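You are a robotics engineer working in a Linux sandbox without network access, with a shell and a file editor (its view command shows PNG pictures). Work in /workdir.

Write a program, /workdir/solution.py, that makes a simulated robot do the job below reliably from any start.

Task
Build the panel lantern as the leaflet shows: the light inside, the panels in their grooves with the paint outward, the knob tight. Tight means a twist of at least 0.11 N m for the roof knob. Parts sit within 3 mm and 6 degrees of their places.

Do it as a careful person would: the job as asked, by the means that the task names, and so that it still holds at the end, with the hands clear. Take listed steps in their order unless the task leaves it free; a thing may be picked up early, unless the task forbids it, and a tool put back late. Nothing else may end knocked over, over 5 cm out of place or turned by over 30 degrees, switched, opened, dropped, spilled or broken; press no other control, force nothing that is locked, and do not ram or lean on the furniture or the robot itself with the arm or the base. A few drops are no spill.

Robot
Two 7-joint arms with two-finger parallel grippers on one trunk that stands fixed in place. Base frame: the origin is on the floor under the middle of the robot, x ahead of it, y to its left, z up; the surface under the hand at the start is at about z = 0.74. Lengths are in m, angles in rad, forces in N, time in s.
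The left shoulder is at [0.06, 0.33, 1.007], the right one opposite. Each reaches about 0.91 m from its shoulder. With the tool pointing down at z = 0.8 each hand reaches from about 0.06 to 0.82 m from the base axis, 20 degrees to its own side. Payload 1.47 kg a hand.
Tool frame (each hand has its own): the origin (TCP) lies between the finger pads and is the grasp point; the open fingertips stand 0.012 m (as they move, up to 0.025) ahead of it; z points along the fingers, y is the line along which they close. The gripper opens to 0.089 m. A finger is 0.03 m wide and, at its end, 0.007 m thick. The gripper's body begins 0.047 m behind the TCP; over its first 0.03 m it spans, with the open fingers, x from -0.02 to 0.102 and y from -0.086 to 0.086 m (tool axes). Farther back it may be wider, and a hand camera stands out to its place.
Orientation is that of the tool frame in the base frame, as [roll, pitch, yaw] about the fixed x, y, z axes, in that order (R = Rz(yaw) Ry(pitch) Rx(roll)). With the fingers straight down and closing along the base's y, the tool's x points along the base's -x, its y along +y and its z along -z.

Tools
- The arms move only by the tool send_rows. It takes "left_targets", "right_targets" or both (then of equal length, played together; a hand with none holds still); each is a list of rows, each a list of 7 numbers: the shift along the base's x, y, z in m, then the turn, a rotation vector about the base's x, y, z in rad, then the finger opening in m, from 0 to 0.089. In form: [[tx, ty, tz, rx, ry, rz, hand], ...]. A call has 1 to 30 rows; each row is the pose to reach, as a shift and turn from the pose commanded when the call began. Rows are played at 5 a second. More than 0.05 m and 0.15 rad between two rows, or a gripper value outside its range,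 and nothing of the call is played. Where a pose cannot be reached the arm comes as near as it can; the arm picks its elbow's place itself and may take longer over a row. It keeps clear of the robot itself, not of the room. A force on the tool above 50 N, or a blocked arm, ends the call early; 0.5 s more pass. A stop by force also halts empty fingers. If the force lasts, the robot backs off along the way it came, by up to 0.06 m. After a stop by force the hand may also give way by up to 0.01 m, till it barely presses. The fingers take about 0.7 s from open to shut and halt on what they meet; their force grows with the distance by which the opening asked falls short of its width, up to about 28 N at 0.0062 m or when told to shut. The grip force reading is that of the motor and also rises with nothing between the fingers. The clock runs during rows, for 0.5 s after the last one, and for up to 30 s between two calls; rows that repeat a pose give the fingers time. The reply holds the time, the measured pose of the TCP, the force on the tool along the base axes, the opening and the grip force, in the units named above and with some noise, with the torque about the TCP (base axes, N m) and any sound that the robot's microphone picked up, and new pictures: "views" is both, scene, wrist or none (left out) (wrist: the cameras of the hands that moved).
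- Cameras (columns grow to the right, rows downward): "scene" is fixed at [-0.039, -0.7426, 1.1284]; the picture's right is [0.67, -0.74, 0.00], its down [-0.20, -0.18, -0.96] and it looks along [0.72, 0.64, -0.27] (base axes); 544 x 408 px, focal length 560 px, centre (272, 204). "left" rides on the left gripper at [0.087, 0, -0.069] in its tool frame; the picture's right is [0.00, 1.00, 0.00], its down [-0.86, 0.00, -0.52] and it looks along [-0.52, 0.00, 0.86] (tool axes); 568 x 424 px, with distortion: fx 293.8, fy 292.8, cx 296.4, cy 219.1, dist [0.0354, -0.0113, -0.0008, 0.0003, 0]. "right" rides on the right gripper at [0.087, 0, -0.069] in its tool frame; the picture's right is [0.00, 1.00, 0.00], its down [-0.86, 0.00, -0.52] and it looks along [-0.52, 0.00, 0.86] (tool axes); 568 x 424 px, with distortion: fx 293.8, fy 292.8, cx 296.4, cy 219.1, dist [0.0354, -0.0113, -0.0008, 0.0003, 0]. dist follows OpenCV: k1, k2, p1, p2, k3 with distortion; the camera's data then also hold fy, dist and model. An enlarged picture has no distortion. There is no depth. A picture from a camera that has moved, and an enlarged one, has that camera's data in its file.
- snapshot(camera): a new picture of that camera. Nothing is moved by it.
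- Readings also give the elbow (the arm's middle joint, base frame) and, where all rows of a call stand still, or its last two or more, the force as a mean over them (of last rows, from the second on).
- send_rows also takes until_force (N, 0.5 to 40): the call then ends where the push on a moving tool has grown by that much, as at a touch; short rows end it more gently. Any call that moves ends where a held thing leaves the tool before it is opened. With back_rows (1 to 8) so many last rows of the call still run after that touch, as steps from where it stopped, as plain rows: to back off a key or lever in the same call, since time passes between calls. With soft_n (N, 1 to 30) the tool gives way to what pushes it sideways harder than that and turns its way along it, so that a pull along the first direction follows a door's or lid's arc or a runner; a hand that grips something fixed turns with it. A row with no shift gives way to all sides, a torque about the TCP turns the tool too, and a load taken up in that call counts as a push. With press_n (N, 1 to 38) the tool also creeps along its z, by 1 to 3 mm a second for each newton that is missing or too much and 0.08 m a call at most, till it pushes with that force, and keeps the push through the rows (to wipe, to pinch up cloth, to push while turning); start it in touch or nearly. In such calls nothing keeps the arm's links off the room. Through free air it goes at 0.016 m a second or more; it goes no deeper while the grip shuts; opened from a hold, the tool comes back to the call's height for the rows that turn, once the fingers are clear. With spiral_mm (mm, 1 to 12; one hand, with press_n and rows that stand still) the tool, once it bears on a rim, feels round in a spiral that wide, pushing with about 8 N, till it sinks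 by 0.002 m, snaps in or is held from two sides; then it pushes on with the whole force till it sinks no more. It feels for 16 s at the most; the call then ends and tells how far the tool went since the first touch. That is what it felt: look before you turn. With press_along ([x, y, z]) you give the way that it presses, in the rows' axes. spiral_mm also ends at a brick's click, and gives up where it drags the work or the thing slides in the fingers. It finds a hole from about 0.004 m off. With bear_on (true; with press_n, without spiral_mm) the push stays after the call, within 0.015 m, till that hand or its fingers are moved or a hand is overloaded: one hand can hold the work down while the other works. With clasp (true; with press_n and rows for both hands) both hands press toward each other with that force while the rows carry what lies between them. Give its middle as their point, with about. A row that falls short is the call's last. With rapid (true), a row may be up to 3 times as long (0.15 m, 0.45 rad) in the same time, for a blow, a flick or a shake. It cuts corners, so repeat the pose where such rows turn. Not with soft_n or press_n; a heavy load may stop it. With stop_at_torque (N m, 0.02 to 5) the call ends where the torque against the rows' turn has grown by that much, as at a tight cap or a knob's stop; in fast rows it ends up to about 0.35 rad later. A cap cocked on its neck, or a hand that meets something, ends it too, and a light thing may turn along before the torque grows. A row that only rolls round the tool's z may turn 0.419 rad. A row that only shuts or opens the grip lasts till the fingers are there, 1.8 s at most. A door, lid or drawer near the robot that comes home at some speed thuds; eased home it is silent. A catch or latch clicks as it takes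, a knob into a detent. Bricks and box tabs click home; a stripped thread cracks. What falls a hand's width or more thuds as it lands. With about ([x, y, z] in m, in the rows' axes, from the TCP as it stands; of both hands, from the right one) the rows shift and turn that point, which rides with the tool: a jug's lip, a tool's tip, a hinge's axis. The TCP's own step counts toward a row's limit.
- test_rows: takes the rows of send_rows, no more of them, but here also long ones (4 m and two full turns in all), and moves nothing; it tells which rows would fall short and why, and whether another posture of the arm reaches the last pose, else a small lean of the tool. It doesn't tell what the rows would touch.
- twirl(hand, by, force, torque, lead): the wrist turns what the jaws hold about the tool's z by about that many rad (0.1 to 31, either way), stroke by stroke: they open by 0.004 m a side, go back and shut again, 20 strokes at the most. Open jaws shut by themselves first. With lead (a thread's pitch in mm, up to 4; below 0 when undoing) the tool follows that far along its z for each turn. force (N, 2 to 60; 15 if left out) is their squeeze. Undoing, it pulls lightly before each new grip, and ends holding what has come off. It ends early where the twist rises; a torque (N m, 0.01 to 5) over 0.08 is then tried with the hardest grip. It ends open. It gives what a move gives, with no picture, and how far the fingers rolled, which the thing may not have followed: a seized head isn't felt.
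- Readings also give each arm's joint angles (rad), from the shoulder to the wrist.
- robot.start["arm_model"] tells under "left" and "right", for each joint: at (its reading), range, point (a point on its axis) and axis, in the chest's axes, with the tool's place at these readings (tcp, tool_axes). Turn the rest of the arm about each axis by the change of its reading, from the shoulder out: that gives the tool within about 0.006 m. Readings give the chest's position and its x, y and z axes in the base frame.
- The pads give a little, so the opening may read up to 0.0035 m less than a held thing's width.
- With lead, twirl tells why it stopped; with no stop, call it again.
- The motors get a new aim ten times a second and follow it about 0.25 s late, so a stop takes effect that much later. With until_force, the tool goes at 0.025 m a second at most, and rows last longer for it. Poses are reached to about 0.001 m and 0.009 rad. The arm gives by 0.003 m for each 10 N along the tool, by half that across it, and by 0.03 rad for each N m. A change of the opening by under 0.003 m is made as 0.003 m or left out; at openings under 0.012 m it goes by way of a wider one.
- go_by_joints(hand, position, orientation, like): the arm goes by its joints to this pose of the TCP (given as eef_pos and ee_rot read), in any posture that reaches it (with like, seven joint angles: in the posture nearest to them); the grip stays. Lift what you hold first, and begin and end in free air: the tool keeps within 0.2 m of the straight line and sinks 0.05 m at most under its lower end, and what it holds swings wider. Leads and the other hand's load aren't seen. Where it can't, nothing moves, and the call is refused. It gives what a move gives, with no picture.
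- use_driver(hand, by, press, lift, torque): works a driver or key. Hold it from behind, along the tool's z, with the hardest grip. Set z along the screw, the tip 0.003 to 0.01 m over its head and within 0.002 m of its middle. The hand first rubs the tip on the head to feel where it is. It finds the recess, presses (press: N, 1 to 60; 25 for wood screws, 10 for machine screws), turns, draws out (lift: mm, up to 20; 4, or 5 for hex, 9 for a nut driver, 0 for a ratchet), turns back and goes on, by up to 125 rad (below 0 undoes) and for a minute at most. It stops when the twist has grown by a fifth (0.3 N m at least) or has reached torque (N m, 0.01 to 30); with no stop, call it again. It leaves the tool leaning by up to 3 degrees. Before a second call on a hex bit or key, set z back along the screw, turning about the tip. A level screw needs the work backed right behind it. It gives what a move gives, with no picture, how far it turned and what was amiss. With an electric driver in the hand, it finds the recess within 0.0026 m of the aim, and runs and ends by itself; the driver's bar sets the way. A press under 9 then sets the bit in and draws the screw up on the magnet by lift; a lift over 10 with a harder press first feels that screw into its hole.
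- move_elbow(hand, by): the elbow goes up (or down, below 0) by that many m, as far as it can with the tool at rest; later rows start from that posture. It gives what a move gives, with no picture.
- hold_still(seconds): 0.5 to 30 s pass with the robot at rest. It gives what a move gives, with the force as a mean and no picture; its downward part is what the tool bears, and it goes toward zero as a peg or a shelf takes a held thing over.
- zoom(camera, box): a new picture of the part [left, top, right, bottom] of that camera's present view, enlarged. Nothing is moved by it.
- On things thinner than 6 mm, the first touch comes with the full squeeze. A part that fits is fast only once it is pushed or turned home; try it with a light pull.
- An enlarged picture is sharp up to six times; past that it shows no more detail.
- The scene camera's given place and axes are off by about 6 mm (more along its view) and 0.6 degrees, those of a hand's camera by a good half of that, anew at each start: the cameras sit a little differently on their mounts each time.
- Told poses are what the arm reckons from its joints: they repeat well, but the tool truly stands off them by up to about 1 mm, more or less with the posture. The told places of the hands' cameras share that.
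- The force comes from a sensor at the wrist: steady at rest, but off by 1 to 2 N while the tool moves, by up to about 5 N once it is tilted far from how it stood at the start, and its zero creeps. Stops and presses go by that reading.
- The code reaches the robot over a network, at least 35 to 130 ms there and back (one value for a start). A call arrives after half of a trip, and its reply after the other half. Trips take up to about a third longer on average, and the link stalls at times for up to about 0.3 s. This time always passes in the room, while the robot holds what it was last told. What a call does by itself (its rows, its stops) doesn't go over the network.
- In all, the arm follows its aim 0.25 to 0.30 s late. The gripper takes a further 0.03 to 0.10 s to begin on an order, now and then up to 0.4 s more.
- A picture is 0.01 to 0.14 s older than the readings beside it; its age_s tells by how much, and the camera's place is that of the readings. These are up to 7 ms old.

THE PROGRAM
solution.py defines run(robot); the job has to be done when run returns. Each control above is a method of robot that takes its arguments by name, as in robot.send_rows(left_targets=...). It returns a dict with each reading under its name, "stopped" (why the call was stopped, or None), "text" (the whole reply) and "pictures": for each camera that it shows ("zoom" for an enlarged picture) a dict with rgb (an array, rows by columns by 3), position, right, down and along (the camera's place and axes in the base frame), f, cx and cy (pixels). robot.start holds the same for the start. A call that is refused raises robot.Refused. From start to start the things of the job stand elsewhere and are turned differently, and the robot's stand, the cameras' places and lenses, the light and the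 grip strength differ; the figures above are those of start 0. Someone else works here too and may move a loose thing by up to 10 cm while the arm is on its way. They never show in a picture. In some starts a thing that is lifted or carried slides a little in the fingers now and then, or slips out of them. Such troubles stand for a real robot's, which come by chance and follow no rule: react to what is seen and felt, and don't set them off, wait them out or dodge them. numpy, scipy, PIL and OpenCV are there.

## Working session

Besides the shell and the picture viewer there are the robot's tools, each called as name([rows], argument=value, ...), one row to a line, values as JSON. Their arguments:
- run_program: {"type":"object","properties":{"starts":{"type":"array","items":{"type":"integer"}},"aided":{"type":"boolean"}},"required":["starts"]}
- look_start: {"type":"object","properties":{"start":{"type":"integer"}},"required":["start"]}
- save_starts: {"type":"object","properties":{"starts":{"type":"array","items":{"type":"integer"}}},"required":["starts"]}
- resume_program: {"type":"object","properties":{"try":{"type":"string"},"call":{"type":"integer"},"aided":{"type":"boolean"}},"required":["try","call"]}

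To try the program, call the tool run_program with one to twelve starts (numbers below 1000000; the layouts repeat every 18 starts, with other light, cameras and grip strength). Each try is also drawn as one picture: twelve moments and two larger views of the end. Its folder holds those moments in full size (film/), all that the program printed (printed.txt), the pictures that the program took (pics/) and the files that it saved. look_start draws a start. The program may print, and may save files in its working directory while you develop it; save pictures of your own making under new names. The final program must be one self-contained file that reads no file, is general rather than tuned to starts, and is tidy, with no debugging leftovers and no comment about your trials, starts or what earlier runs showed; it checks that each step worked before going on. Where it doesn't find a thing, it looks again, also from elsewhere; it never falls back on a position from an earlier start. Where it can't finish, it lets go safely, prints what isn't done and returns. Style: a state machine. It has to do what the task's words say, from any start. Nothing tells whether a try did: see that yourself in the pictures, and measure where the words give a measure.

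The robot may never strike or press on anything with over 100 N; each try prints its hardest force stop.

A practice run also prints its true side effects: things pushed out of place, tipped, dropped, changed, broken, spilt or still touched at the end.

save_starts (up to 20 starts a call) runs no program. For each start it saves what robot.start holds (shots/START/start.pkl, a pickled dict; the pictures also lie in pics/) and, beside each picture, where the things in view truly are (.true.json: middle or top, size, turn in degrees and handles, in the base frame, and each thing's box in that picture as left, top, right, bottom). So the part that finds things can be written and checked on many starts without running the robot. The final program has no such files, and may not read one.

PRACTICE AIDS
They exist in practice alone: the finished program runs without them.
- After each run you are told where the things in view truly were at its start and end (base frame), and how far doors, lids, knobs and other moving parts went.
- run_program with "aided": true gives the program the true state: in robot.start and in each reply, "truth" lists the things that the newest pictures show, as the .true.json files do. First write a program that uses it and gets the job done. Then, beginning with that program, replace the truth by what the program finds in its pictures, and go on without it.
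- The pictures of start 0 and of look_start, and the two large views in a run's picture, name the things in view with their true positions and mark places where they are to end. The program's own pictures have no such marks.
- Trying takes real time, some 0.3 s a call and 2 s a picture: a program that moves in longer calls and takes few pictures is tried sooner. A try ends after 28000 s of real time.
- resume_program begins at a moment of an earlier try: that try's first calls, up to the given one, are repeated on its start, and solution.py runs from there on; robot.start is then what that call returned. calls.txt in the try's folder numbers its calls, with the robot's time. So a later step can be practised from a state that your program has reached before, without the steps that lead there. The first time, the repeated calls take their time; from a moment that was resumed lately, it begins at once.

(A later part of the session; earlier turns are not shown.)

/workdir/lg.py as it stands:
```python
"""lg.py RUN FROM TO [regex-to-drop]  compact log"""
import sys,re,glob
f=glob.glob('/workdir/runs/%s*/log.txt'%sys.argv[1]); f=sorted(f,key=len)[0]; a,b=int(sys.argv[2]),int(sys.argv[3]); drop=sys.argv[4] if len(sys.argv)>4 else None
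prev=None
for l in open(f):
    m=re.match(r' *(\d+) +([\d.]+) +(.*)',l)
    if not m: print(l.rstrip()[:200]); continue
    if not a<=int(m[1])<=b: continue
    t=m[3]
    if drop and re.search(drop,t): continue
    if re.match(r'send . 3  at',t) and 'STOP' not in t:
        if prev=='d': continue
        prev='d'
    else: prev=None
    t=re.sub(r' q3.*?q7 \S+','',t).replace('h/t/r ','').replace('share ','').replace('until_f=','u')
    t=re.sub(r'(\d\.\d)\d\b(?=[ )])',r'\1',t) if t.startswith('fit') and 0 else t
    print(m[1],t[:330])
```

```bash
cd /workdir; python3 lg.py 027_start9 28 36 | cut -c1-160; python3 lg.py 027_start9 403 412 "fit" | cut -c1-160;  python3 lg.py 027_start9 445 513 "fit|send . [34]  at" | cut -c1-160
```

```text
28 fit base [20, 22, 24, 26, 28] 0.93 n 775 d (0.11 -0.16 0.00 | 0.00 0.00 0.16) at 628.2 -20.1 740.0 mount (1.75 -1.10 -3.54 | -0.39 -0.49 0.16) T 0.8 0.1 0.0 
28 fit base [3] 0.97 n 158 d (-1.12 2.18 -1.96 | 0.00 0.00 0.01) at 626.7 -18.2 738.0  T 2.3 -1.8 2.0 y-0 t0
28 fit base [6] 0.88 n 190 d (-0.23 -1.25 -0.42 | 0.00 0.00 0.07) at 628.3 -21.3 739.6  T 0.7 1.3 0.4 y-0 t0
28 fit roof [3] 0.66 n 65 d (-4.60 1.74 0.23 | 0.00 0.00 0.38) at 626.1 -17.3 740.2  T -137.1 -298.7 -0.2 y-9 t0
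28 fit roof [3] 0.66 n 65 d (-4.62 1.82 0.24 | 0.00 0.00 0.24) at 626.1 -17.2 740.2  T -137.1 -298.8 -0.2 y-9 t0
28 fit roof [6] 0.67 n 93 d (-4.18 -7.21 -0.07 | 0.00 0.00 0.18) at 628.4 -25.9 739.9  T -139.4 -290.1 0.1 y-9 t0
28 fit roof [3] 0.90 n 58 d (1.46 6.22 -0.17 | 0.00 0.00 -1.05) at 488.0 -311.7 739.8  T 1.0 -4.3 0.2 y0 t0
28 fit roof [6] 0.77 n 134 d (1.20 0.14 0.25 | 0.00 0.00 -1.35) at 488.2 -317.8 740.3  T 0.8 1.8 -0.3 y0 t0
28 fit roof [6] 0.77 n 134 d (1.20 0.14 0.25 | 0.00 0.00 -1.35) at 488.2 -317.8 740.3  T 0.8 1.8 -0.3 y0 t0
28 fit panel block [3] 1.00 n 52 d (-1.35 0.00 0.18 | 0.00 0.00 0.76) at 639.5 169.3 740.2  T 0.5 -3.3 -0.2 y0 t0
28 fit panel block [3] 0.82 n 87 d (-1.33 -2.42 0.09 | 0.00 0.00 0.72) at 637.3 168.3 740.1  T 2.7 -2.3 -0.1 y0 t0
28 fit panel block [6] 0.91 n 97 d (3.25 -2.22 -0.10 | 0.00 0.00 0.64) at 639.2 164.2 739.9  T 0.8 1.8 0.1 y0 t0
28 fit panel block [6] 0.91 n 97 d (3.25 -2.22 -0.10 | 0.00 0.00 0.65) at 639.2 164.2 739.9  T 0.8 1.8 0.1 y0 t0
28 fit post block [3] 0.75 n 40 d (-0.57 -3.05 -0.21 | 0.00 0.00 2.74) at 642.9 -255.1 739.8  T 0.1 6.1 0.2 y0 t0
28 fit post block [3] 1.00 n 43 d (-1.01 7.59 -0.33 | 0.00 0.00 2.92) at 640.9 -244.6 739.7  T 2.1 -4.4 0.3 y0 t0
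28 fit post block [6] 0.83 n 52 d (-0.30 1.38 0.32 | 0.00 0.00 2.67) at 642.5 -250.7 740.3  T 0.5 1.7 -0.3 y0 t0
28 fit post block [6] 0.83 n 52 d (-0.30 1.38 0.32 | 0.00 0.00 2.67) at 642.5 -250.7 740.3  T 0.5 1.7 -0.3 y0 t0
28 fit post block [3] 0.65 n 31 d (-2.32 -0.18 0.03 | 0.00 0.00 -3.02) at 601.9 152.0 740.0  T 41.1 -401.0 -0.0 y-6 t0
28 fit post block [3] 0.85 n 26 d (-2.74 4.04 0.27 | 0.00 0.00 3.21) at 600.0 155.9 740.3  T 43.0 -404.9 -0.3 y-12 t0
28 fit post block [6] 0.93 n 42 d (-1.77 -2.47 -0.04 | 0.00 0.00 2.72) at 603.2 150.1 740.0  T 39.8 -399.1 0.0 y-12 t0
28 fit post block [6] 0.88 n 33 d (-1.77 -2.49 -0.04 | 0.00 0.00 2.61) at 603.2 150.1 740.0  T 39.8 -399.1 0.0 y-12 t0
28 fit light [3] 0.77 n 60 d (-1.37 0.45 0.00 | 0.00 0.00 0.00) at 476.6 267.4 740.0  T 2.4 -2.4 -0.5 y-0 t0
28 fit light [3] 0.77 n 60 d (-1.37 0.45 0.00 | 0.00 0.00 0.00) at 476.6 267.4 740.0  T 2.4 -2.4 -0.5 y-0 t0
28 fit knob [6] 0.82 n 61 d (-0.81 -1.64 0.00 | 0.00 0.00 0.00) at 663.2 -400.6 740.0  T -0.2 1.6 -0.5 y0 t0
28 fit knob [6] 0.82 n 61 d (-0.81 -1.64 0.00 | 0.00 0.00 0.00) at 663.2 -400.6 740.0  T -0.2 1.6 -0.5 y0 t0
28 HUNT the light 
28 ARRANGE the light 
28 DRAG the light 
29 send l 18  at 380.0 420.2 1079.7 0.0 30.0 0.0 F [-0.2 -0.3 -0.2] Tz 0.02 gap 88.9 
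30 send r 16  at 627.9 -20.3 907.1 28.4 0.5 -0.2 F [ 0.  -0.5  0. ] Tz 0.0 gap 0.0 
31 send r 18 u6 at 627.9 -20.4 820.7 28.5 0.6 -0.2 F [ 0.1  0.1 -0.2] Tz -0.01 gap 0.0 
32 fit base [32] 0.97 n 154 d (-0.93 -0.38 0.68 | 0.00 0.00 -0.03) at 627.4 -20.6 740.7  T 1.6 0.6 -0.7 y-0 t0
33 send r 2  at 626.8 -21.5 792.9 28.5 0.5 -0.2 F [-0.1  0.3 -0.3] Tz -0.01 gap 0.0 
34 send r 11 u4 at 626.6 -20.5 771.9 28.5 0.6 -0.2 F [-0.1  0.3 -0.2] Tz 0.0 gap 0.0 
34 TROUBLE the fingers did not find the recess
34 RECOVER the light 
34 SURVEY the light 
35 send r 16  at 509.4 -250.5 1109.8 0.1 30.3 -0.0 F [ 1.8 -0.7 -1.2] Tz 0.04 gap 0.0 
403 HUNT the knob 
403 ARRANGE the knob 
403 CHOOSE the knob 
403 PICK the knob right knob try 0
404 send r 10  at 571.6 -106.0 936.7 -93.0 -29.5 0.5 F [ 0.4  0.2 -0.5] Tz 0.03 gap 46.3 
405 send r 30 u6 at 571.5 -106.0 809.9 -92.9 -29.4 0.5 F [ 0.5  0.2 -0.5] Tz 0.04 gap 46.3 
407 send r 8 u6 at 572.2 -105.4 770.3 -92.8 -28.9 -0.1 F [ 0.3  0.1 -0.5] Tz 0.01 gap 46.3 
408 send r 1  at 572.2 -105.4 770.5 -92.9 -28.9 0.0 F [ 0.4  0.2 -0.4] Tz 0.03 gap 28.1 
409 send r 4  at 572.0 -105.8 792.3 -93.0 -28.9 0.0 F [ 0.8  0.3 -1. ] Tz 0.05 gap 28.1 
409 ALIGN the knob right knob try 0
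410 send r 28  at 532.7 -160.0 936.8 60.2 37.7 0.2 F [ 1.4 -0.4 -1. ] Tz 0.12 gap 0.0 STOP row 28 (right hand): the held thing left the tool; the comm
410 TROUBLE the right hand did not arrive: stopped in row 28 (right hand): the held thing left the tool; the commanded pose is now the measured one
410 RECOVER the knob right knob try 0
410 SURVEY the knob 
411 send r 11  at 509.3 -249.8 1110.0 0.1 30.0 0.0 F [ 1.4 -1.4 -0.9] Tz 0.1 gap 0.0 
445 HUNT the knob 
445 ARRANGE the knob 
445 CHOOSE the knob 
445 PICK the knob right knob try 0
446 send r 10  at 504.9 -216.0 936.6 3.0 -29.9 -0.5 F [-0.8  1.3  0.6] Tz 0.1 gap 46.0 
447 send r 30 u6 at 504.6 -215.3 809.1 3.0 -29.9 -0.5 F [-1.2  1.   0.9] Tz 0.08 gap 46.0 
449 send r 8 u6 at 504.9 -215.7 769.9 3.0 -29.6 -0.2 F [-1.   1.   0.6] Tz 0.08 gap 46.0 
450 send r 1  at 504.8 -215.7 769.9 3.0 -29.5 -0.2 F [-1.1  1.2  0.6] Tz 0.1 gap 28.1 
451 ALIGN the knob right knob try 0
452 send r 23  at 501.5 -234.4 935.9 93.8 55.0 0.1 F [ 0.8  0.8 -1. ] Tz 0.11 gap 28.1 
454 send r 30 u4 at 502.9 -231.9 804.0 93.9 57.2 -0.2 F [ 0.9  0.7 -1. ] Tz 0.11 gap 28.1 
455 send r 7 u4 at 502.6 -232.9 773.7 94.0 57.2 -0.2 F [ 0.7  0.8 -1. ] Tz 0.1 gap 28.1 
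458 INSERT the knob right knob try 0
459 send r 11 u3 at 501.5 -231.6 766.4 94.0 56.5 -0.1 F [ 0.6  0.6 -0.3] Tz 0.09 gap 28.1 STOP row 5 (right hand): the force on the tool changed by as muc
459 RESULT knob try 0 RELEASE off x -1.85..-1.82 y 6.10..6.14 left 2.1
459 RELEASE the knob right knob try 0
460 send r 1  at 501.5 -231.6 766.4 94.0 56.5 -0.1 F [ 0.7  0.9 -0.7] Tz 0.08 gap 41.6 
461 HUNT the knob 
462 send r 5  at 501.7 -232.0 934.5 93.7 56.2 -0.1 F [ 1.   0.9 -0.9] Tz 0.14 gap 41.6 
463 send r 6  at 410.8 -251.9 1086.7 93.8 56.3 -0.2 F [ 0.9  1.  -0.8] Tz 0.13 gap 41.6 
464 go_b r 0  at 411.3 -251.8 1087.0 12.6 9.9 -0.1 F [ 0.5 -0.2  0. ] Tz 0.03 gap 41.6 
465 send r 2  at 411.2 -251.8 1087.0 12.7 10.0 0.0 F [ 0.5 -0.2 -0.1] Tz 0.02 gap 41.6 
466 send r 5  at 456.7 -231.2 957.2 13.9 25.0 0.2 F [ 1.1 -1.  -0.3] Tz 0.09 gap 88.9 
476 send r 12  at 502.0 -176.2 953.0 83.3 -4.9 0.3 F [-0.3 -0.3  0. ] Tz 0.01 gap 88.9 
486 send r 20  at 522.8 -265.8 953.0 -56.5 -5.0 0.0 F [0.  0.  0.1] Tz -0.01 gap 88.9 
495 HUNT the knob 
495 ARRANGE the knob 
495 CHOOSE the knob 
495 PICK the knob right knob try 0
496 send r 22  at 494.2 -213.4 934.6 97.9 -13.2 -0.2 F [-0.4 -0.1  0.3] Tz 0.01 gap 46.0 
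497 send r 24 u6 at 494.2 -213.1 815.2 97.8 -13.1 -0.1 F [-0.1 -0.2  0.3] Tz 0.02 gap 46.0 
499 send r 8 u6 at 494.5 -213.5 776.1 98.3 -12.7 0.1 F [-0.3  0.   0.3] Tz 0.02 gap 46.0 
500 send r 1  at 494.3 -213.7 775.6 98.3 -12.7 0.2 F [-0.4 -0.1  0.2] Tz 0.02 gap 27.6 
501 ALIGN the knob right knob try 0
503 send r 23 u4 at 488.3 -205.9 779.8 -52.3 59.6 0.2 F [ 0.9 -1.6 -1.2] Tz 0.04 gap 27.6 
504 INSERT the knob right knob try 0
505 send r 12 u3 at 488.5 -205.7 771.1 -52.3 59.6 0.2 F [ 0.6 -1.7 -0.2] Tz 0.07 gap 27.6 STOP row 7 (right hand): the force on the tool changed by as muc
505 RESULT knob try 0 RELEASE off x 0.52..0.57 y -0.90..-0.85 left 0.1
505 RELEASE the knob right knob try 0
506 send r 1  at 488.5 -205.7 771.1 -52.3 59.6 0.2 F [ 0.7 -1.6 -0.6] Tz 0.06 gap 41.6 
507 HUNT the knob 
507 ARRANGE the knob 
507 CHOOSE the knob 
508 send r 5  at 488.8 -205.8 934.8 -52.3 59.6 0.2 F [ 0.5 -2.2 -0.8] Tz 0.11 gap 41.6 
509 send r 5  at 405.5 -229.5 1087.0 -52.2 59.6 0.2 F [ 0.5 -1.8 -0.5] Tz 0.08 gap 41.6 
510 go_b r 0  at 405.9 -229.3 1087.2 16.4 9.7 0.1 F [ 0.3 -0.5 -0.1] Tz 0.01 gap 41.6 
511 send r 2  at 405.2 -230.2 1086.8 15.7 10.4 -0.1 F [ 0.1 -0.4 -0.1] Tz 0.02 gap 41.6 
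512 send r 6  at 455.2 -212.2 937.0 -11.0 25.1 -0.2 F [ 0.9 -1.2 -0.4] Tz 0.06 gap 41.6 
513 PICK the knob right knob try 0
```

```bash
cd /workdir; python3 lg.py 027_start0 398 497 "fit (panel \[|base|post)|send . [34]  at" | cut -c1-150;  python3 lg.py 027_start0 468 468 | cut -c1-150 | head -5
```

```text
401 HUNT panel 3 
401 ARRANGE panel 3 
401 CHOOSE panel 3 
401 PICK panel 3 left panel try 0
402 send l 6  at 577.4 115.4 895.8 8.1 0.1 -0.6 F [-0.2  0.6  0.5] Tz 0.01 gap 85.5 
403 send l 18 u6 at 577.6 115.8 818.7 8.2 0.1 -0.6 F [-0.3  0.4  0.8] Tz 0.01 gap 85.5 
405 send l 9 u6 at 576.6 115.9 778.8 8.2 0.1 -0.7 F [-0.1  0.3  0.8] Tz 0.02 gap 85.5 
406 send l 5 u3 at 576.9 115.7 776.6 8.2 0.1 -0.5 F [-0.3  0.7  1.4] Tz 0.03 gap 86.1 STOP row 5 (left hand): the force on the tool changed by as much
407 send l 2  at 576.6 116.0 780.3 8.2 0.1 -0.6 F [-0.8  0.7  0.4] Tz 0.02 gap 85.5 
408 send l 1  at 576.8 116.3 781.4 8.2 -0.2 -0.9 F [-1.1  0.6  3.6] Tz 0.01 gap 74.7 
409 ALIGN panel 3 left panel try 0
410 send l 24  at 500.5 260.4 908.0 -128.7 -0.3 -0.2 F [-0.5  0.4  0.4] Tz 0.02 gap 74.7 
412 send l 30 u4 at 500.6 260.3 769.1 -127.6 -0.3 -0.5 F [-0.2  0.4  0.2] Tz 0.02 gap 74.7 
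415 INSERT panel 3 left panel try 0
416 send l 11 u3 at 500.5 260.8 759.2 -127.6 -0.3 -0.5 F [-0.4  0.4  1.1] Tz 0.03 gap 74.7 STOP row 6 (left hand): the force on the tool changed by as
416 RESULT panel try 0 RELEASE off x 0.67..0.68 y -6.85..-6.73 left -0.6
416 RELEASE panel 3 left panel try 0
417 send l 1  at 500.5 260.8 759.1 -127.6 -0.3 -0.5 F [-0.3  0.3  0.8] Tz 0.02 gap 88.8 
418 HUNT panel 3 
419 send l 22  at 456.4 266.6 930.2 -9.3 24.9 -0.1 F [-0.8  0.7  1. ] Tz -0.01 gap 88.8 
429 send l 12  at 524.5 303.1 926.3 60.8 -5.1 -0.3 F [-0.6  0.3  0.9] Tz 0.02 gap 88.8 
438 HUNT panel 3 
438 ARRANGE panel 3 
438 CHOOSE panel 3 
438 PICK panel 3 left panel try 0
440 send l 20 u6 at 519.8 284.7 797.3 51.2 -0.7 -0.2 F [-0.5  0.1  0.8] Tz 0.02 gap 85.5 
442 send l 9 u6 at 518.9 284.8 757.1 51.1 -0.3 -0.8 F [-0.4  0.4  0.8] Tz 0.02 gap 85.5 
443 send l 5 u3 at 519.4 284.8 754.9 51.1 -0.2 -0.7 F [-0.3  0.4  1.6] Tz 0.02 gap 86.1 STOP row 5 (left hand): the force on the tool changed by as mu
444 send l 2  at 518.9 284.8 758.1 51.1 -0.2 -0.8 F [-0.6  0.5  0.4] Tz 0.01 gap 85.5 
445 send l 1  at 518.9 284.7 758.8 51.2 -0.2 -0.6 F [-0.3  0.3  0.5] Tz 0.01 gap 74.4 
446 ALIGN panel 3 left panel try 0
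447 send l 5  at 518.7 284.9 907.4 51.2 -0.2 -0.6 F [-0.3  0.2  0.1] Tz 0.01 gap 74.4 
448 send l 6  at 556.7 280.9 1087.5 51.2 -0.5 -0.6 F [-0.8  0.4  0.7] Tz 0.0 gap 74.4 
449 go_b l 0  at 557.3 281.5 1087.4 -5.5 10.1 -0.1 F [-0.7  0.7  0.3] Tz 0.01 gap 74.4 
450 send l 12  at 558.1 280.2 1086.8 -5.6 89.7 0.2 F [0.6 0.9 1.5] Tz -0.11 gap 74.4 
451 send l 8  at 522.4 115.5 957.6 8.5 89.9 0.1 F [1.  1.6 1.5] Tz -0.18 gap 74.4 
452 fit panel block [452] 1.00 n 14 d (-1.43 0.31 0.23 | 0.00 0.00 0.03) at 605.4 129.4 740.2  T -1.4 -0.4 -0.2 y1 t0
453 send l 24 u4 at 521.8 116.5 842.0 8.0 90.1 -0.2 F [1.4 1.6 1.6] Tz -0.17 gap 74.4 
454 fit panel block [454] 1.00 n 38 d (0.76 -1.06 0.88 | 0.00 0.00 0.04) at 604.4 128.5 740.9  T -0.4 0.5 -0.9 y1 t0
457 fit panel block [457] 1.00 n 23 d (-0.26 -0.01 0.59 | 0.00 0.00 0.03) at 604.4 128.8 740.6  T -0.4 0.2 -0.6 y1 t0
457 INSERT panel 3 left panel try 0
458 send l 7 u3 at 520.4 115.5 833.6 8.0 89.9 0.1 F [1.2 1.4 1.7] Tz -0.14 gap 74.4 
459 send l 6 u4 at 520.3 115.4 824.1 7.9 90.0 -0.0 F [1.6 1.2 2.5] Tz -0.1 gap 74.4 STOP row 6 (left hand): the force on the tool changed by as much
459 RESULT panel try 0 RELEASE off x 0.00..0.00 y 0.23..0.25 left 0.4
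459 RELEASE panel 3 left panel try 0
460 send l 1  at 520.3 115.3 824.0 8.0 90.0 0.0 F [1.7 1.3 1.8] Tz -0.12 gap 88.8 
461 HUNT panel 3 
461 ARRANGE panel 3 
461 CHOOSE panel 3 
463 send l 21  at 513.4 118.8 1087.0 -25.1 9.9 0.1 F [-0.5 -0.2  0.5] Tz 0.02 gap 88.8 
464 go_b l 0  at 513.1 119.2 1086.9 -25.2 9.9 0.1 F [-0.4  0.2  0.9] Tz 0.02 gap 88.8 
465 send l 2  at 513.7 118.4 1087.0 -24.7 9.9 0.0 F [-0.5  0.3  0.7] Tz 0.03 gap 88.8 
466 send l 7  at 403.1 108.1 917.9 -5.5 30.2 -0.2 F [-0.6  0.5  1.2] Tz -0.02 gap 88.8 
467 fit panel block [467] 0.79 n 67 d (2.16 0.68 -0.70 | 0.00 0.00 -0.14) at 605.4 126.7 739.3  T -1.4 2.3 0.7 y1 t0
468 TROUBLE the panel is not where it was
468 RECOVER panel 3 
468 SURVEY panel 3 
469 send l 8  at 510.1 129.7 1109.9 0.1 30.1 -0.3 F [0.1 0.7 1.2] Tz -0.02 gap 88.8 
471 send r 8  at 509.8 -248.8 1110.6 -0.0 30.2 -0.0 F [ 1.5 -0.5  0.8] Tz 0.03 gap 17.9 
472 fit roof [470] 0.00 n 0 d (0.00 0.00 0.00 | 0.00 0.00 0.00) at 657.5 -387.7 740.0  T -0.5 1.7 0.0 y1 t0
472 fit roof [472] 0.75 n 167 d (0.18 0.18 0.92 | 0.00 0.00 -0.02) at 657.5 -387.5 740.9  T -0.5 1.5 -0.9 y1 t0
472 fit panel block [470] 0.93 n 106 d (-0.93 -0.34 -0.14 | 0.00 0.00 0.03) at 604.9 127.6 739.9  T -0.9 1.4 0.1 y1 t0
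472 fit panel block [472] 0.96 n 85 d (0.33 1.18 0.34 | 0.00 0.00 0.28) at 606.6 126.6 740.3  T -2.6 2.4 -0.3 y1 t0
472 fit knob [470] 0.76 n 66 d (-1.28 -2.07 0.00 | 0.00 0.00 0.00) at 458.7 -122.1 740.0  T 1.3 1.1 -0.5 y0 t0
472 fit knob [472] 0.73 n 59 d (1.03 -2.03 0.00 | 0.00 0.00 0.00) at 461.0 -122.0 740.0  T -1.0 1.0 -0.5 y0 t0
472 HUNT panel 3 
473 send r 8  at 379.7 -418.6 1080.4 0.0 30.2 0.0 F [ 1.3 -0.4  0.6] Tz 0.03 gap 17.9 
474 send l 7  at 498.0 134.9 930.6 -23.7 25.0 -0.0 F [-0.8  0.4  1.3] Tz 0.03 gap 88.8 
483 fit panel block [475, 477, 479] 0.86 n 304 d (-0.76 -0.31 0.07 | 0.00 0.00 0.00) at 604.9 127.4 740.1  T -0.9 1.6 -0.1 y1 t0
484 send l 12  at 580.1 146.3 926.3 46.0 -5.0 -0.2 F [-0.4  0.2  0.7] Tz 0.02 gap 88.8 
493 HUNT panel 3 
493 ARRANGE panel 3 
493 CHOOSE panel 3 
494 send l 16  at 426.4 134.7 932.9 -54.9 30.3 -0.3 F [-1.4 -0.3  1. ] Tz 0.12 gap 88.8 
495 PAINT bare 1.00 n 336 eye 0.132
495 PAINT T -0.6 2.1 0.7 y1 t9
495 PICK panel 3 left panel try 0
496 send l 22  at 557.3 119.8 910.4 98.2 -0.1 9.1 F [-0.4  0.2  0.6] Tz 0.01 gap 21.6 
497 send l 8 u6 at 556.4 119.1 870.7 98.1 -0.1 9.2 F [-0.1  0.1  0.9] Tz 0.01 gap 21.6 
468 fit panel [468] 0.27 n 120 d (0.41 -0.81 -0.03 | 0.18 1.54 -2.23) at 539.3 117.6 747.3  T 3.7 1.2 0.7 y3 t9
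468 fit panel [468] 0.31 n 120 d (-0.19 -0.29 -0.13 | -0.09 2.01 -0.84) at 538.9 117.0 747.2  T 3.4 1.4 0.9 y2 t9
468 fit panel [468] 0.23 n 120 d (-0.94 0.57 -0.04 | -1.18 -0.00 -0.22) at 538.1 116.1 747.2  T 6.9 4.2 0.8 y1 t9
468 fit panel [468] 0.55 n 120 d (-0.50 -1.76 0.14 | 1.70 0.95 -0.51) at 540.4 116.9 747.4  T -0.7 1.9 0.8 y1 t9
468 fit panel [468] 0.25 n 120 d (-0.92 0.31 0.01 | -0.05 0.11 -0.60) at 538.4 116.2 747.3  T 6.8 4.1 0.8 y1 t9
```

```bash
cd /workdir; cat src/20_shapes.py
```

```text
# ---------------------------------------------------------------- shapes (in mm, the origin under the middle)
# An edge sample is [point, direction, normal of one face, normal of the other face].

def straight_edge(a, b, one, other, step=5.0, trim=1.0):
    a, b = np.array(a, float), np.array(b, float)
    along = (b - a) / length(b - a)
    room = length(b - a) - 2 * trim
    count = max(1, round(room / step))
    return [(a + along * (trim + room * (k + 0.5) / count), along, one, other) for k in range(count)]


def rim(corners, z, facing=1, **spacing):
    """The edges round a level face; its corners go counter-clockwise (clockwise for a hole)."""
    out = []
    for (ax, ay), (bx, by) in zip(corners, corners[1:] + corners[:1]):
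        outward = np.array([by - ay, ax - bx, 0]) / np.hypot(bx - ax, by - ay)
        out += straight_edge((ax, ay, z), (bx, by, z), facing * UP, outward, **spacing)
    return out


def rectangle(half_x, half_y, x=0, y=0):
    return [(x + a * half_x, y + b * half_y) for a, b in CORNERS]


def ring(radius, z, facing=1, count=32, x=0, y=0):
    """A round edge; the radius of a hole is below 0."""
    out = []
    for angle in np.arange(count) * 2 * np.pi / count:
        outward = np.array([np.cos(angle), np.sin(angle), 0])
        out.append(((x, y, z) + radius * outward, np.cross(UP, outward), facing * UP, outward))
    return out


def risers(half_x, half_y, height, **spacing):
    return [sample for a, b in CORNERS for sample in straight_edge(
        (a * half_x, b * half_y, 0), (a * half_x, b * half_y, height), (a, 0, 0), (0, b, 0), **spacing)]


def heart(y):
    """The edges of a panel's cut-out on the face at y."""
    half = [(0, 30.5), (14, 43.5)] + [(7 + 10 * np.cos(a), 50.5 + 10 * np.sin(a)) for a in np.arange(-25, 136, 20) * DEG]
    return [sample for s in (1, -1) for (ax, az), (bx, bz) in zip(half, half[1:]) for sample in straight_edge(
        (s * ax, y, az), (s * bx, y, bz), (0, np.sign(y), 0), np.array([s * (az - bz), 0, bx - ax]) / np.hypot(bx - ax, bz - az))]


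def slab(half_x, half_y, height):
    corners = rectangle(half_x, half_y)
    return rim(corners, height, step=7, trim=4) + rim(corners, 0, -1, step=10, trim=4)


def dots(colour, outline, z):
    """Colour probes on an outline's corners and between them."""
    corners = np.array(outline, float)
    between = [a + (b - a) * t for a, b in zip(corners, np.roll(corners, -1, 0))
               for t in np.linspace(0, 1, max(1, round(length(b - a) / 20)), endpoint=False)]
    return [(colour, x, y, z) for x, y in between]


def circle(radius, count=10):
    return [(radius * np.cos(a), radius * np.sin(a)) for a in np.arange(count) * 2 * np.pi / count]


class Shape:
    def __init__(self, name, spans, edges=(), probes=(), period=0.0, drums=(), rounded=False):
        self.name = name
        self.period = period            # the turn that leaves it alike; 0 for a round thing
        self.rounded = rounded          # its edges show only where they are its outline
        self.solids = boxes(*spans)
        self.skin = skin(self.solids)
        self.height = self.solids[:, 1, 2].max()
        self.middle = self.height / 2 * UP
        self.radius = np.hypot(*self.skin[:, :2].T).max()
        self.edges = np.array(edges, float).reshape(-1, 4, 3) * np.array([MM, 1, 1, 1])[:, None]
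        self.drums = np.array(drums, float).reshape(-1, 3) * MM     # radius, from z, to z
        self.probes = [(colour, np.array(point) * MM) for colour, *point in probes]

    def joined(self, others):
        """This shape and others, given with their poses in its frame and square to it, as one."""
        whole = copy.copy(self) if others else self
        for shape, m in others:
            whole.solids = np.concatenate([whole.solids, np.sort(carry(m, shape.solids), axis=1)])
            if shape.period:
                edges = shape.edges @ m[:3, :3].T
                edges[:, 0] += m[:3, 3]
                whole.edges = np.concatenate([whole.edges, edges])
        return whole


SOCKETS = [(43 * a, 43 * b) for a, b in CORNERS]
SLOTS = (-67.5, -22.5, 22.5, 67.5)
GROOVED = [(9.9, 9.9), (2.6, 9.9), (2.6, 5), (-2.6, 5), (-2.6, 9.9), (-9.9, 9.9), (-9.9, -9.9), (9.9, -9.9),
           (9.9, -2.6), (5, -2.6), (5, 2.6), (9.9, 2.6)]
GROOVE_LIPS = [sample for s in (1, -1) for sample in
               straight_edge((10, 2.5 * s, 14), (10, 2.5 * s, 104), (1, 0, 0), (1, 0, 0), step=12)
               + straight_edge((2.5 * s, 10, 14), (2.5 * s, 10, 104), (0, 1, 0), (0, 1, 0), step=12)]

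BASE = Shape(
    'base', [(-64, 64, -64, 64, 0, 22)],
    slab(64, 64, 22) + ring(-19.8, 22, count=20)
    + [sample for x, y in SOCKETS for sample in rim(rectangle(10.5, 10.5, x, y)[::-1], 22, step=4)],
    dots('brown', rectangle(59, 59), 22) + dots('brown', circle(28), 22) + dots('table', rectangle(72, 72), 11),
    QUARTER)
ROOF = Shape(
    'roof', [(-64, 64, -64, 64, 0, 8)] + round_boxes(18, 8, 28) + [(-4, 4, -4, 4, 28, 40)],
    slab(64, 64, 8) + [sample for x, y in SOCKETS for sample in ring(-4.8, 8, count=12, x=x, y=y)]
    + ring(17.6, 27.4, count=16) + ring(3.3, 40, count=10),
    dots('brown', rectangle(59, 59), 8) + dots('brown', circle(28), 8) + dots('table', rectangle(71, 71), 4),
    QUARTER, [(18, 12, 25), (4, 30, 38)])
POST_BLOCK = Shape(
    'post block', [(-52, 52, -52, 52, 0, 24)], slab(52, 52, 24),
    dots('wood', rectangle(47, 47), 24) + dots('wood', circle(20), 24) + dots('table', rectangle(60, 60), 12), QUARTER)
PANEL_BLOCK = Shape(
    'panel block', [(-50, 50, -90, 90, 0, 22)],
    slab(50, 90, 22) + [sample for y in SLOTS for sample in rim(rectangle(39, 2.6, 0, y)[::-1], 22, step=10)],
    dots('wood', rectangle(45, 85), 22) + dots('table', rectangle(58, 98), 11), np.pi)
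POST = Shape(           # the grooves face +x and +y
    'post', [(-10, 10, -10, 10, 0, 104), (-4, 4, -4, 4, 104, 116)],
    rim(GROOVED, 104, step=1.6, trim=0.7) + rim(rectangle(10, 10), 0, -1, step=1.5)
    + risers(10, 10, 104, step=6) + GROOVE_LIPS,
    [('wood', x, y, z) for x, y in rectangle(7, 7) for z in (30, 65, 104)], 2 * np.pi, [(4, 106, 112)])
PANEL = Shape(          # the paint faces -y
    'panel', [(-37.5, 37.5, -2, 2, 0, 88)],
    rim(rectangle(37.5, 2), 88, step=2.5, trim=0.7) + rim(rectangle(37.5, 2), 0, -1, step=2.5, trim=0.7)
    + risers(37.5, 2, 88, step=4) + heart(2) + heart(-2),
    dots('wood', [(-35, 0), (35, 0)], 88), 2 * np.pi)
PANEL_END_ON = Shape(   # held by its faces it shows little more than its corners, so they count for more
    'panel', [(-37.5, 37.5, -2, 2, 0, 88)],
    risers(37.5, 2, 88, step=8) + [sample for x, z in rectangle(37.5, 44, 0, 44) for sample in straight_edge(
        (x, -2, z), (x, 2, z), (np.sign(x), 0, 0), (0, 0, np.sign(z - 44)), step=0.35)], period=2 * np.pi)
LIGHT = Shape(
    'light', round_boxes(19, 0, 20) + [(-4.5, 4.5, -4.5, 4.5, 20, 37)],
    ring(18.5, 19.7, count=48) + ring(18.45, 0.55, -1, count=48),
    dots('white', circle(14), 20) + [('flame', 0, 0, 26)] * 4 + dots('table', circle(28), 9),
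    drums=[(19, 2, 18), (4.4, 26, 28.5)], rounded=True)
KNOB = Shape(
    'knob', round_boxes(9, 0, 15) + round_boxes(13.8, 15, 27),
    ring(13.7, 25.5) + ring(13.7, 15, -1) + ring(9, 0, -1, count=16) + ring(-4.3, 0, -1, count=12),
    dots('gold', circle(9), 26) + dots('table', circle(22), 18),
    drums=[(13.7, 16, 25), (9, 1, 13)])
LEAFLET = Shape(        # it leans back toward +x
    'leaflet', [(0.45 * z, 200, -212, 212, z, z + 27) for z in range(0, 270, 27)],
    probes=[probe for y in range(-204, 205, 24) for probe in (('white', 3, y, 6), ('table', -9, y, 0))]
    + [probe for s in (1, -1) for z in (5, 12, 19, 26) for probe in
       (('white', 0.47 * z, 205 * s, z), ('table', 0.47 * z, 218 * s, z))], period=2 * np.pi)

POST_HOLES = [upright(30 * MM * a, 30 * MM * b, 8 * MM) for a, b in CORNERS]
PANEL_SLOTS = [upright(0, y * MM, 8 * MM) for y in SLOTS]
LIGHT_SEAT = upright(0, 0, 16 * MM)
POST_SEATS = [upright(x * MM, y * MM, 8 * MM, np.pi + k * QUARTER) for k, (x, y) in enumerate(SOCKETS)]
PANEL_SEATS = [upright(0, 0, 0, k * QUARTER) @ upright(0, 43 * MM, 22 * MM, np.pi) for k in range(4)]
ROOF_SEAT = upright(0, 0, 112 * MM)
KNOB_SEAT = upright(0, 0, 28 * MM)

# How far a part travels inside what takes it.
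ENTRY = {LIGHT: 6 * MM, POST: 14 * MM, PANEL: 90 * MM, ROOF: 12 * MM, KNOB: 12 * MM}

# `pads` is a pose in the part's frame between the pads, its y the way they close; `slack` counts along its axes.
Grasp = collections.namedtuple('Grasp', 'tool pads width opening overlap slack cost')


def tool_at(pads, width, tilt, depth, aside=0.0):
    """The tool's pose in the part's frame with the fingertips `depth` beyond the middle of the pads."""
    return pads @ tool_pose((0, 0, 0), 0, tilt) @ pose((aside, 0, depth - tip_ahead(width)))


def grasps(width, opening, top, depth, headings, tilts, slack):
    """Ways to take an upright part, the fingertips twice `depth` below its `top`; the first tilt is the best."""
    return [Grasp(tool_at(pads, width * MM, tilt * DEG, depth * MM), pads, width * MM, opening * MM, 2 * depth * MM,
                  slack, 0.25 * rank)
            for pads in holds(top - depth, headings) for rank, tilt in enumerate(tilts)]


def holds(height, headings, x=0):
    return [upright(x * MM, 0, height * MM, heading * DEG) for heading in headings]


ROUND, SQUARE = range(0, 360, 30), range(0, 360, 90)
FOR_BUILDING = {LIGHT: grasps(38, 62, 20, 6, ROUND, [0], freedom(2, 1.5, 2, 0.3, 0.5, 0)),
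                POST: grasps(20, 40, 104, 16, SQUARE, [20, 10, 30, 0], freedom(3, 1.5, 1, 0.5, 3, 0.6)),
                PANEL: grasps(4, 22, 88, 14, [0, 180], [0], freedom(2, 1.5, 0.3, 0.5, 0.7, 0.5)),
                ROOF: grasps(36, 60, 28, 8.5, SQUARE, [0], freedom(2, 1.5, 1, 1, 2, 3)),
                KNOB: grasps(27.5, 52, 26, 8, ROUND, [0], freedom(2, 1.5, 2, 0.3, 0.5, 0))}

# Where a part can be held however it lies: poses of the pads, width, opening, and half the length that is there to hold.
FOR_MOVING = {LIGHT: [(holds(10, ROUND), 38, 56, 10)],
              POST: [(holds(84, SQUARE) + holds(52, SQUARE) + holds(20, SQUARE), 20, 34, 18)],
              PANEL: [(holds(70, [90, 270]) + holds(44, [90, 270]), 75, 86, 17),
                      ([m for x, z in ((0, 74), (24, 74), (-24, 74), (24, 44), (-24, 44), (24, 14), (-24, 14), (0, 14))
                        for m in holds(z, [0, 180], x)], 4, 18, 12)],
              ROOF: [(holds(19, ROUND), 36, 56, 8),
                     ([upright(0, 0, 0, heading * DEG) @ pose((50 * MM, 0, 4 * MM), (roll, 0, 0))
                       for heading in SQUARE for roll in (QUARTER, -QUARTER)], 8, 24, 12)],
              KNOB: [(holds(20.5, ROUND), 27.5, 46, 5.5)]}
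# The lean from which a part still comes to stand when it is let go on the table.
RIGHTS_ITSELF = {LIGHT: 42 * DEG, POST: DEG, PANEL: -1, ROOF: 56 * DEG, KNOB: 6 * DEG}


class Thing:
    """A thing that lies on the table or rides with a carrier: a block, the base or a hand."""

    def __init__(self, shape, place, carrier=None):
        self.shape, self.carrier, self.local = shape, carrier, place
        self.seat = None            # on its carrier, once it is built in

    @property
    def pose(self):
        return self.carrier.pose @ self.local if self.carrier else self.local

    @pose.setter
    def pose(self, m):
        self.local = squared_up(inverse(self.carrier.pose) @ m if self.carrier else m)

    @property
    def stands(self):
        """Whether it stands upright on the table."""
        return self.carrier is None and lean_of(self.local) < 3 * DEG and abs(self.local[2, 3] - TABLE_Z) < 3 * MM

    @property
    def expected(self):
        """The pose that fits start from, so that their small errors do not add up."""
        if self.seat is not None:
            return self.carrier.pose @ self.seat
        return upright(*self.place[:2], TABLE_Z, yaw_of(self.pose)) if self.stands else self.pose

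    @property
    def place(self):
        return self.pose[:3, 3]

    @property
    def middle(self):
        return carry(self.pose, self.shape.middle)

    @property
    def points(self):
        return carry(self.pose, self.shape.skin)

    def rides_on(self, thing):
        return self.carrier is thing or isinstance(self.carrier, Thing) and self.carrier.rides_on(thing)

    def ride_with(self, carrier):
        m = self.pose
        self.carrier, self.seat = carrier, None
        self.pose = m

    def build_in(self, host, seat):
        self.carrier, self.local, self.seat = host, seat, seat
```

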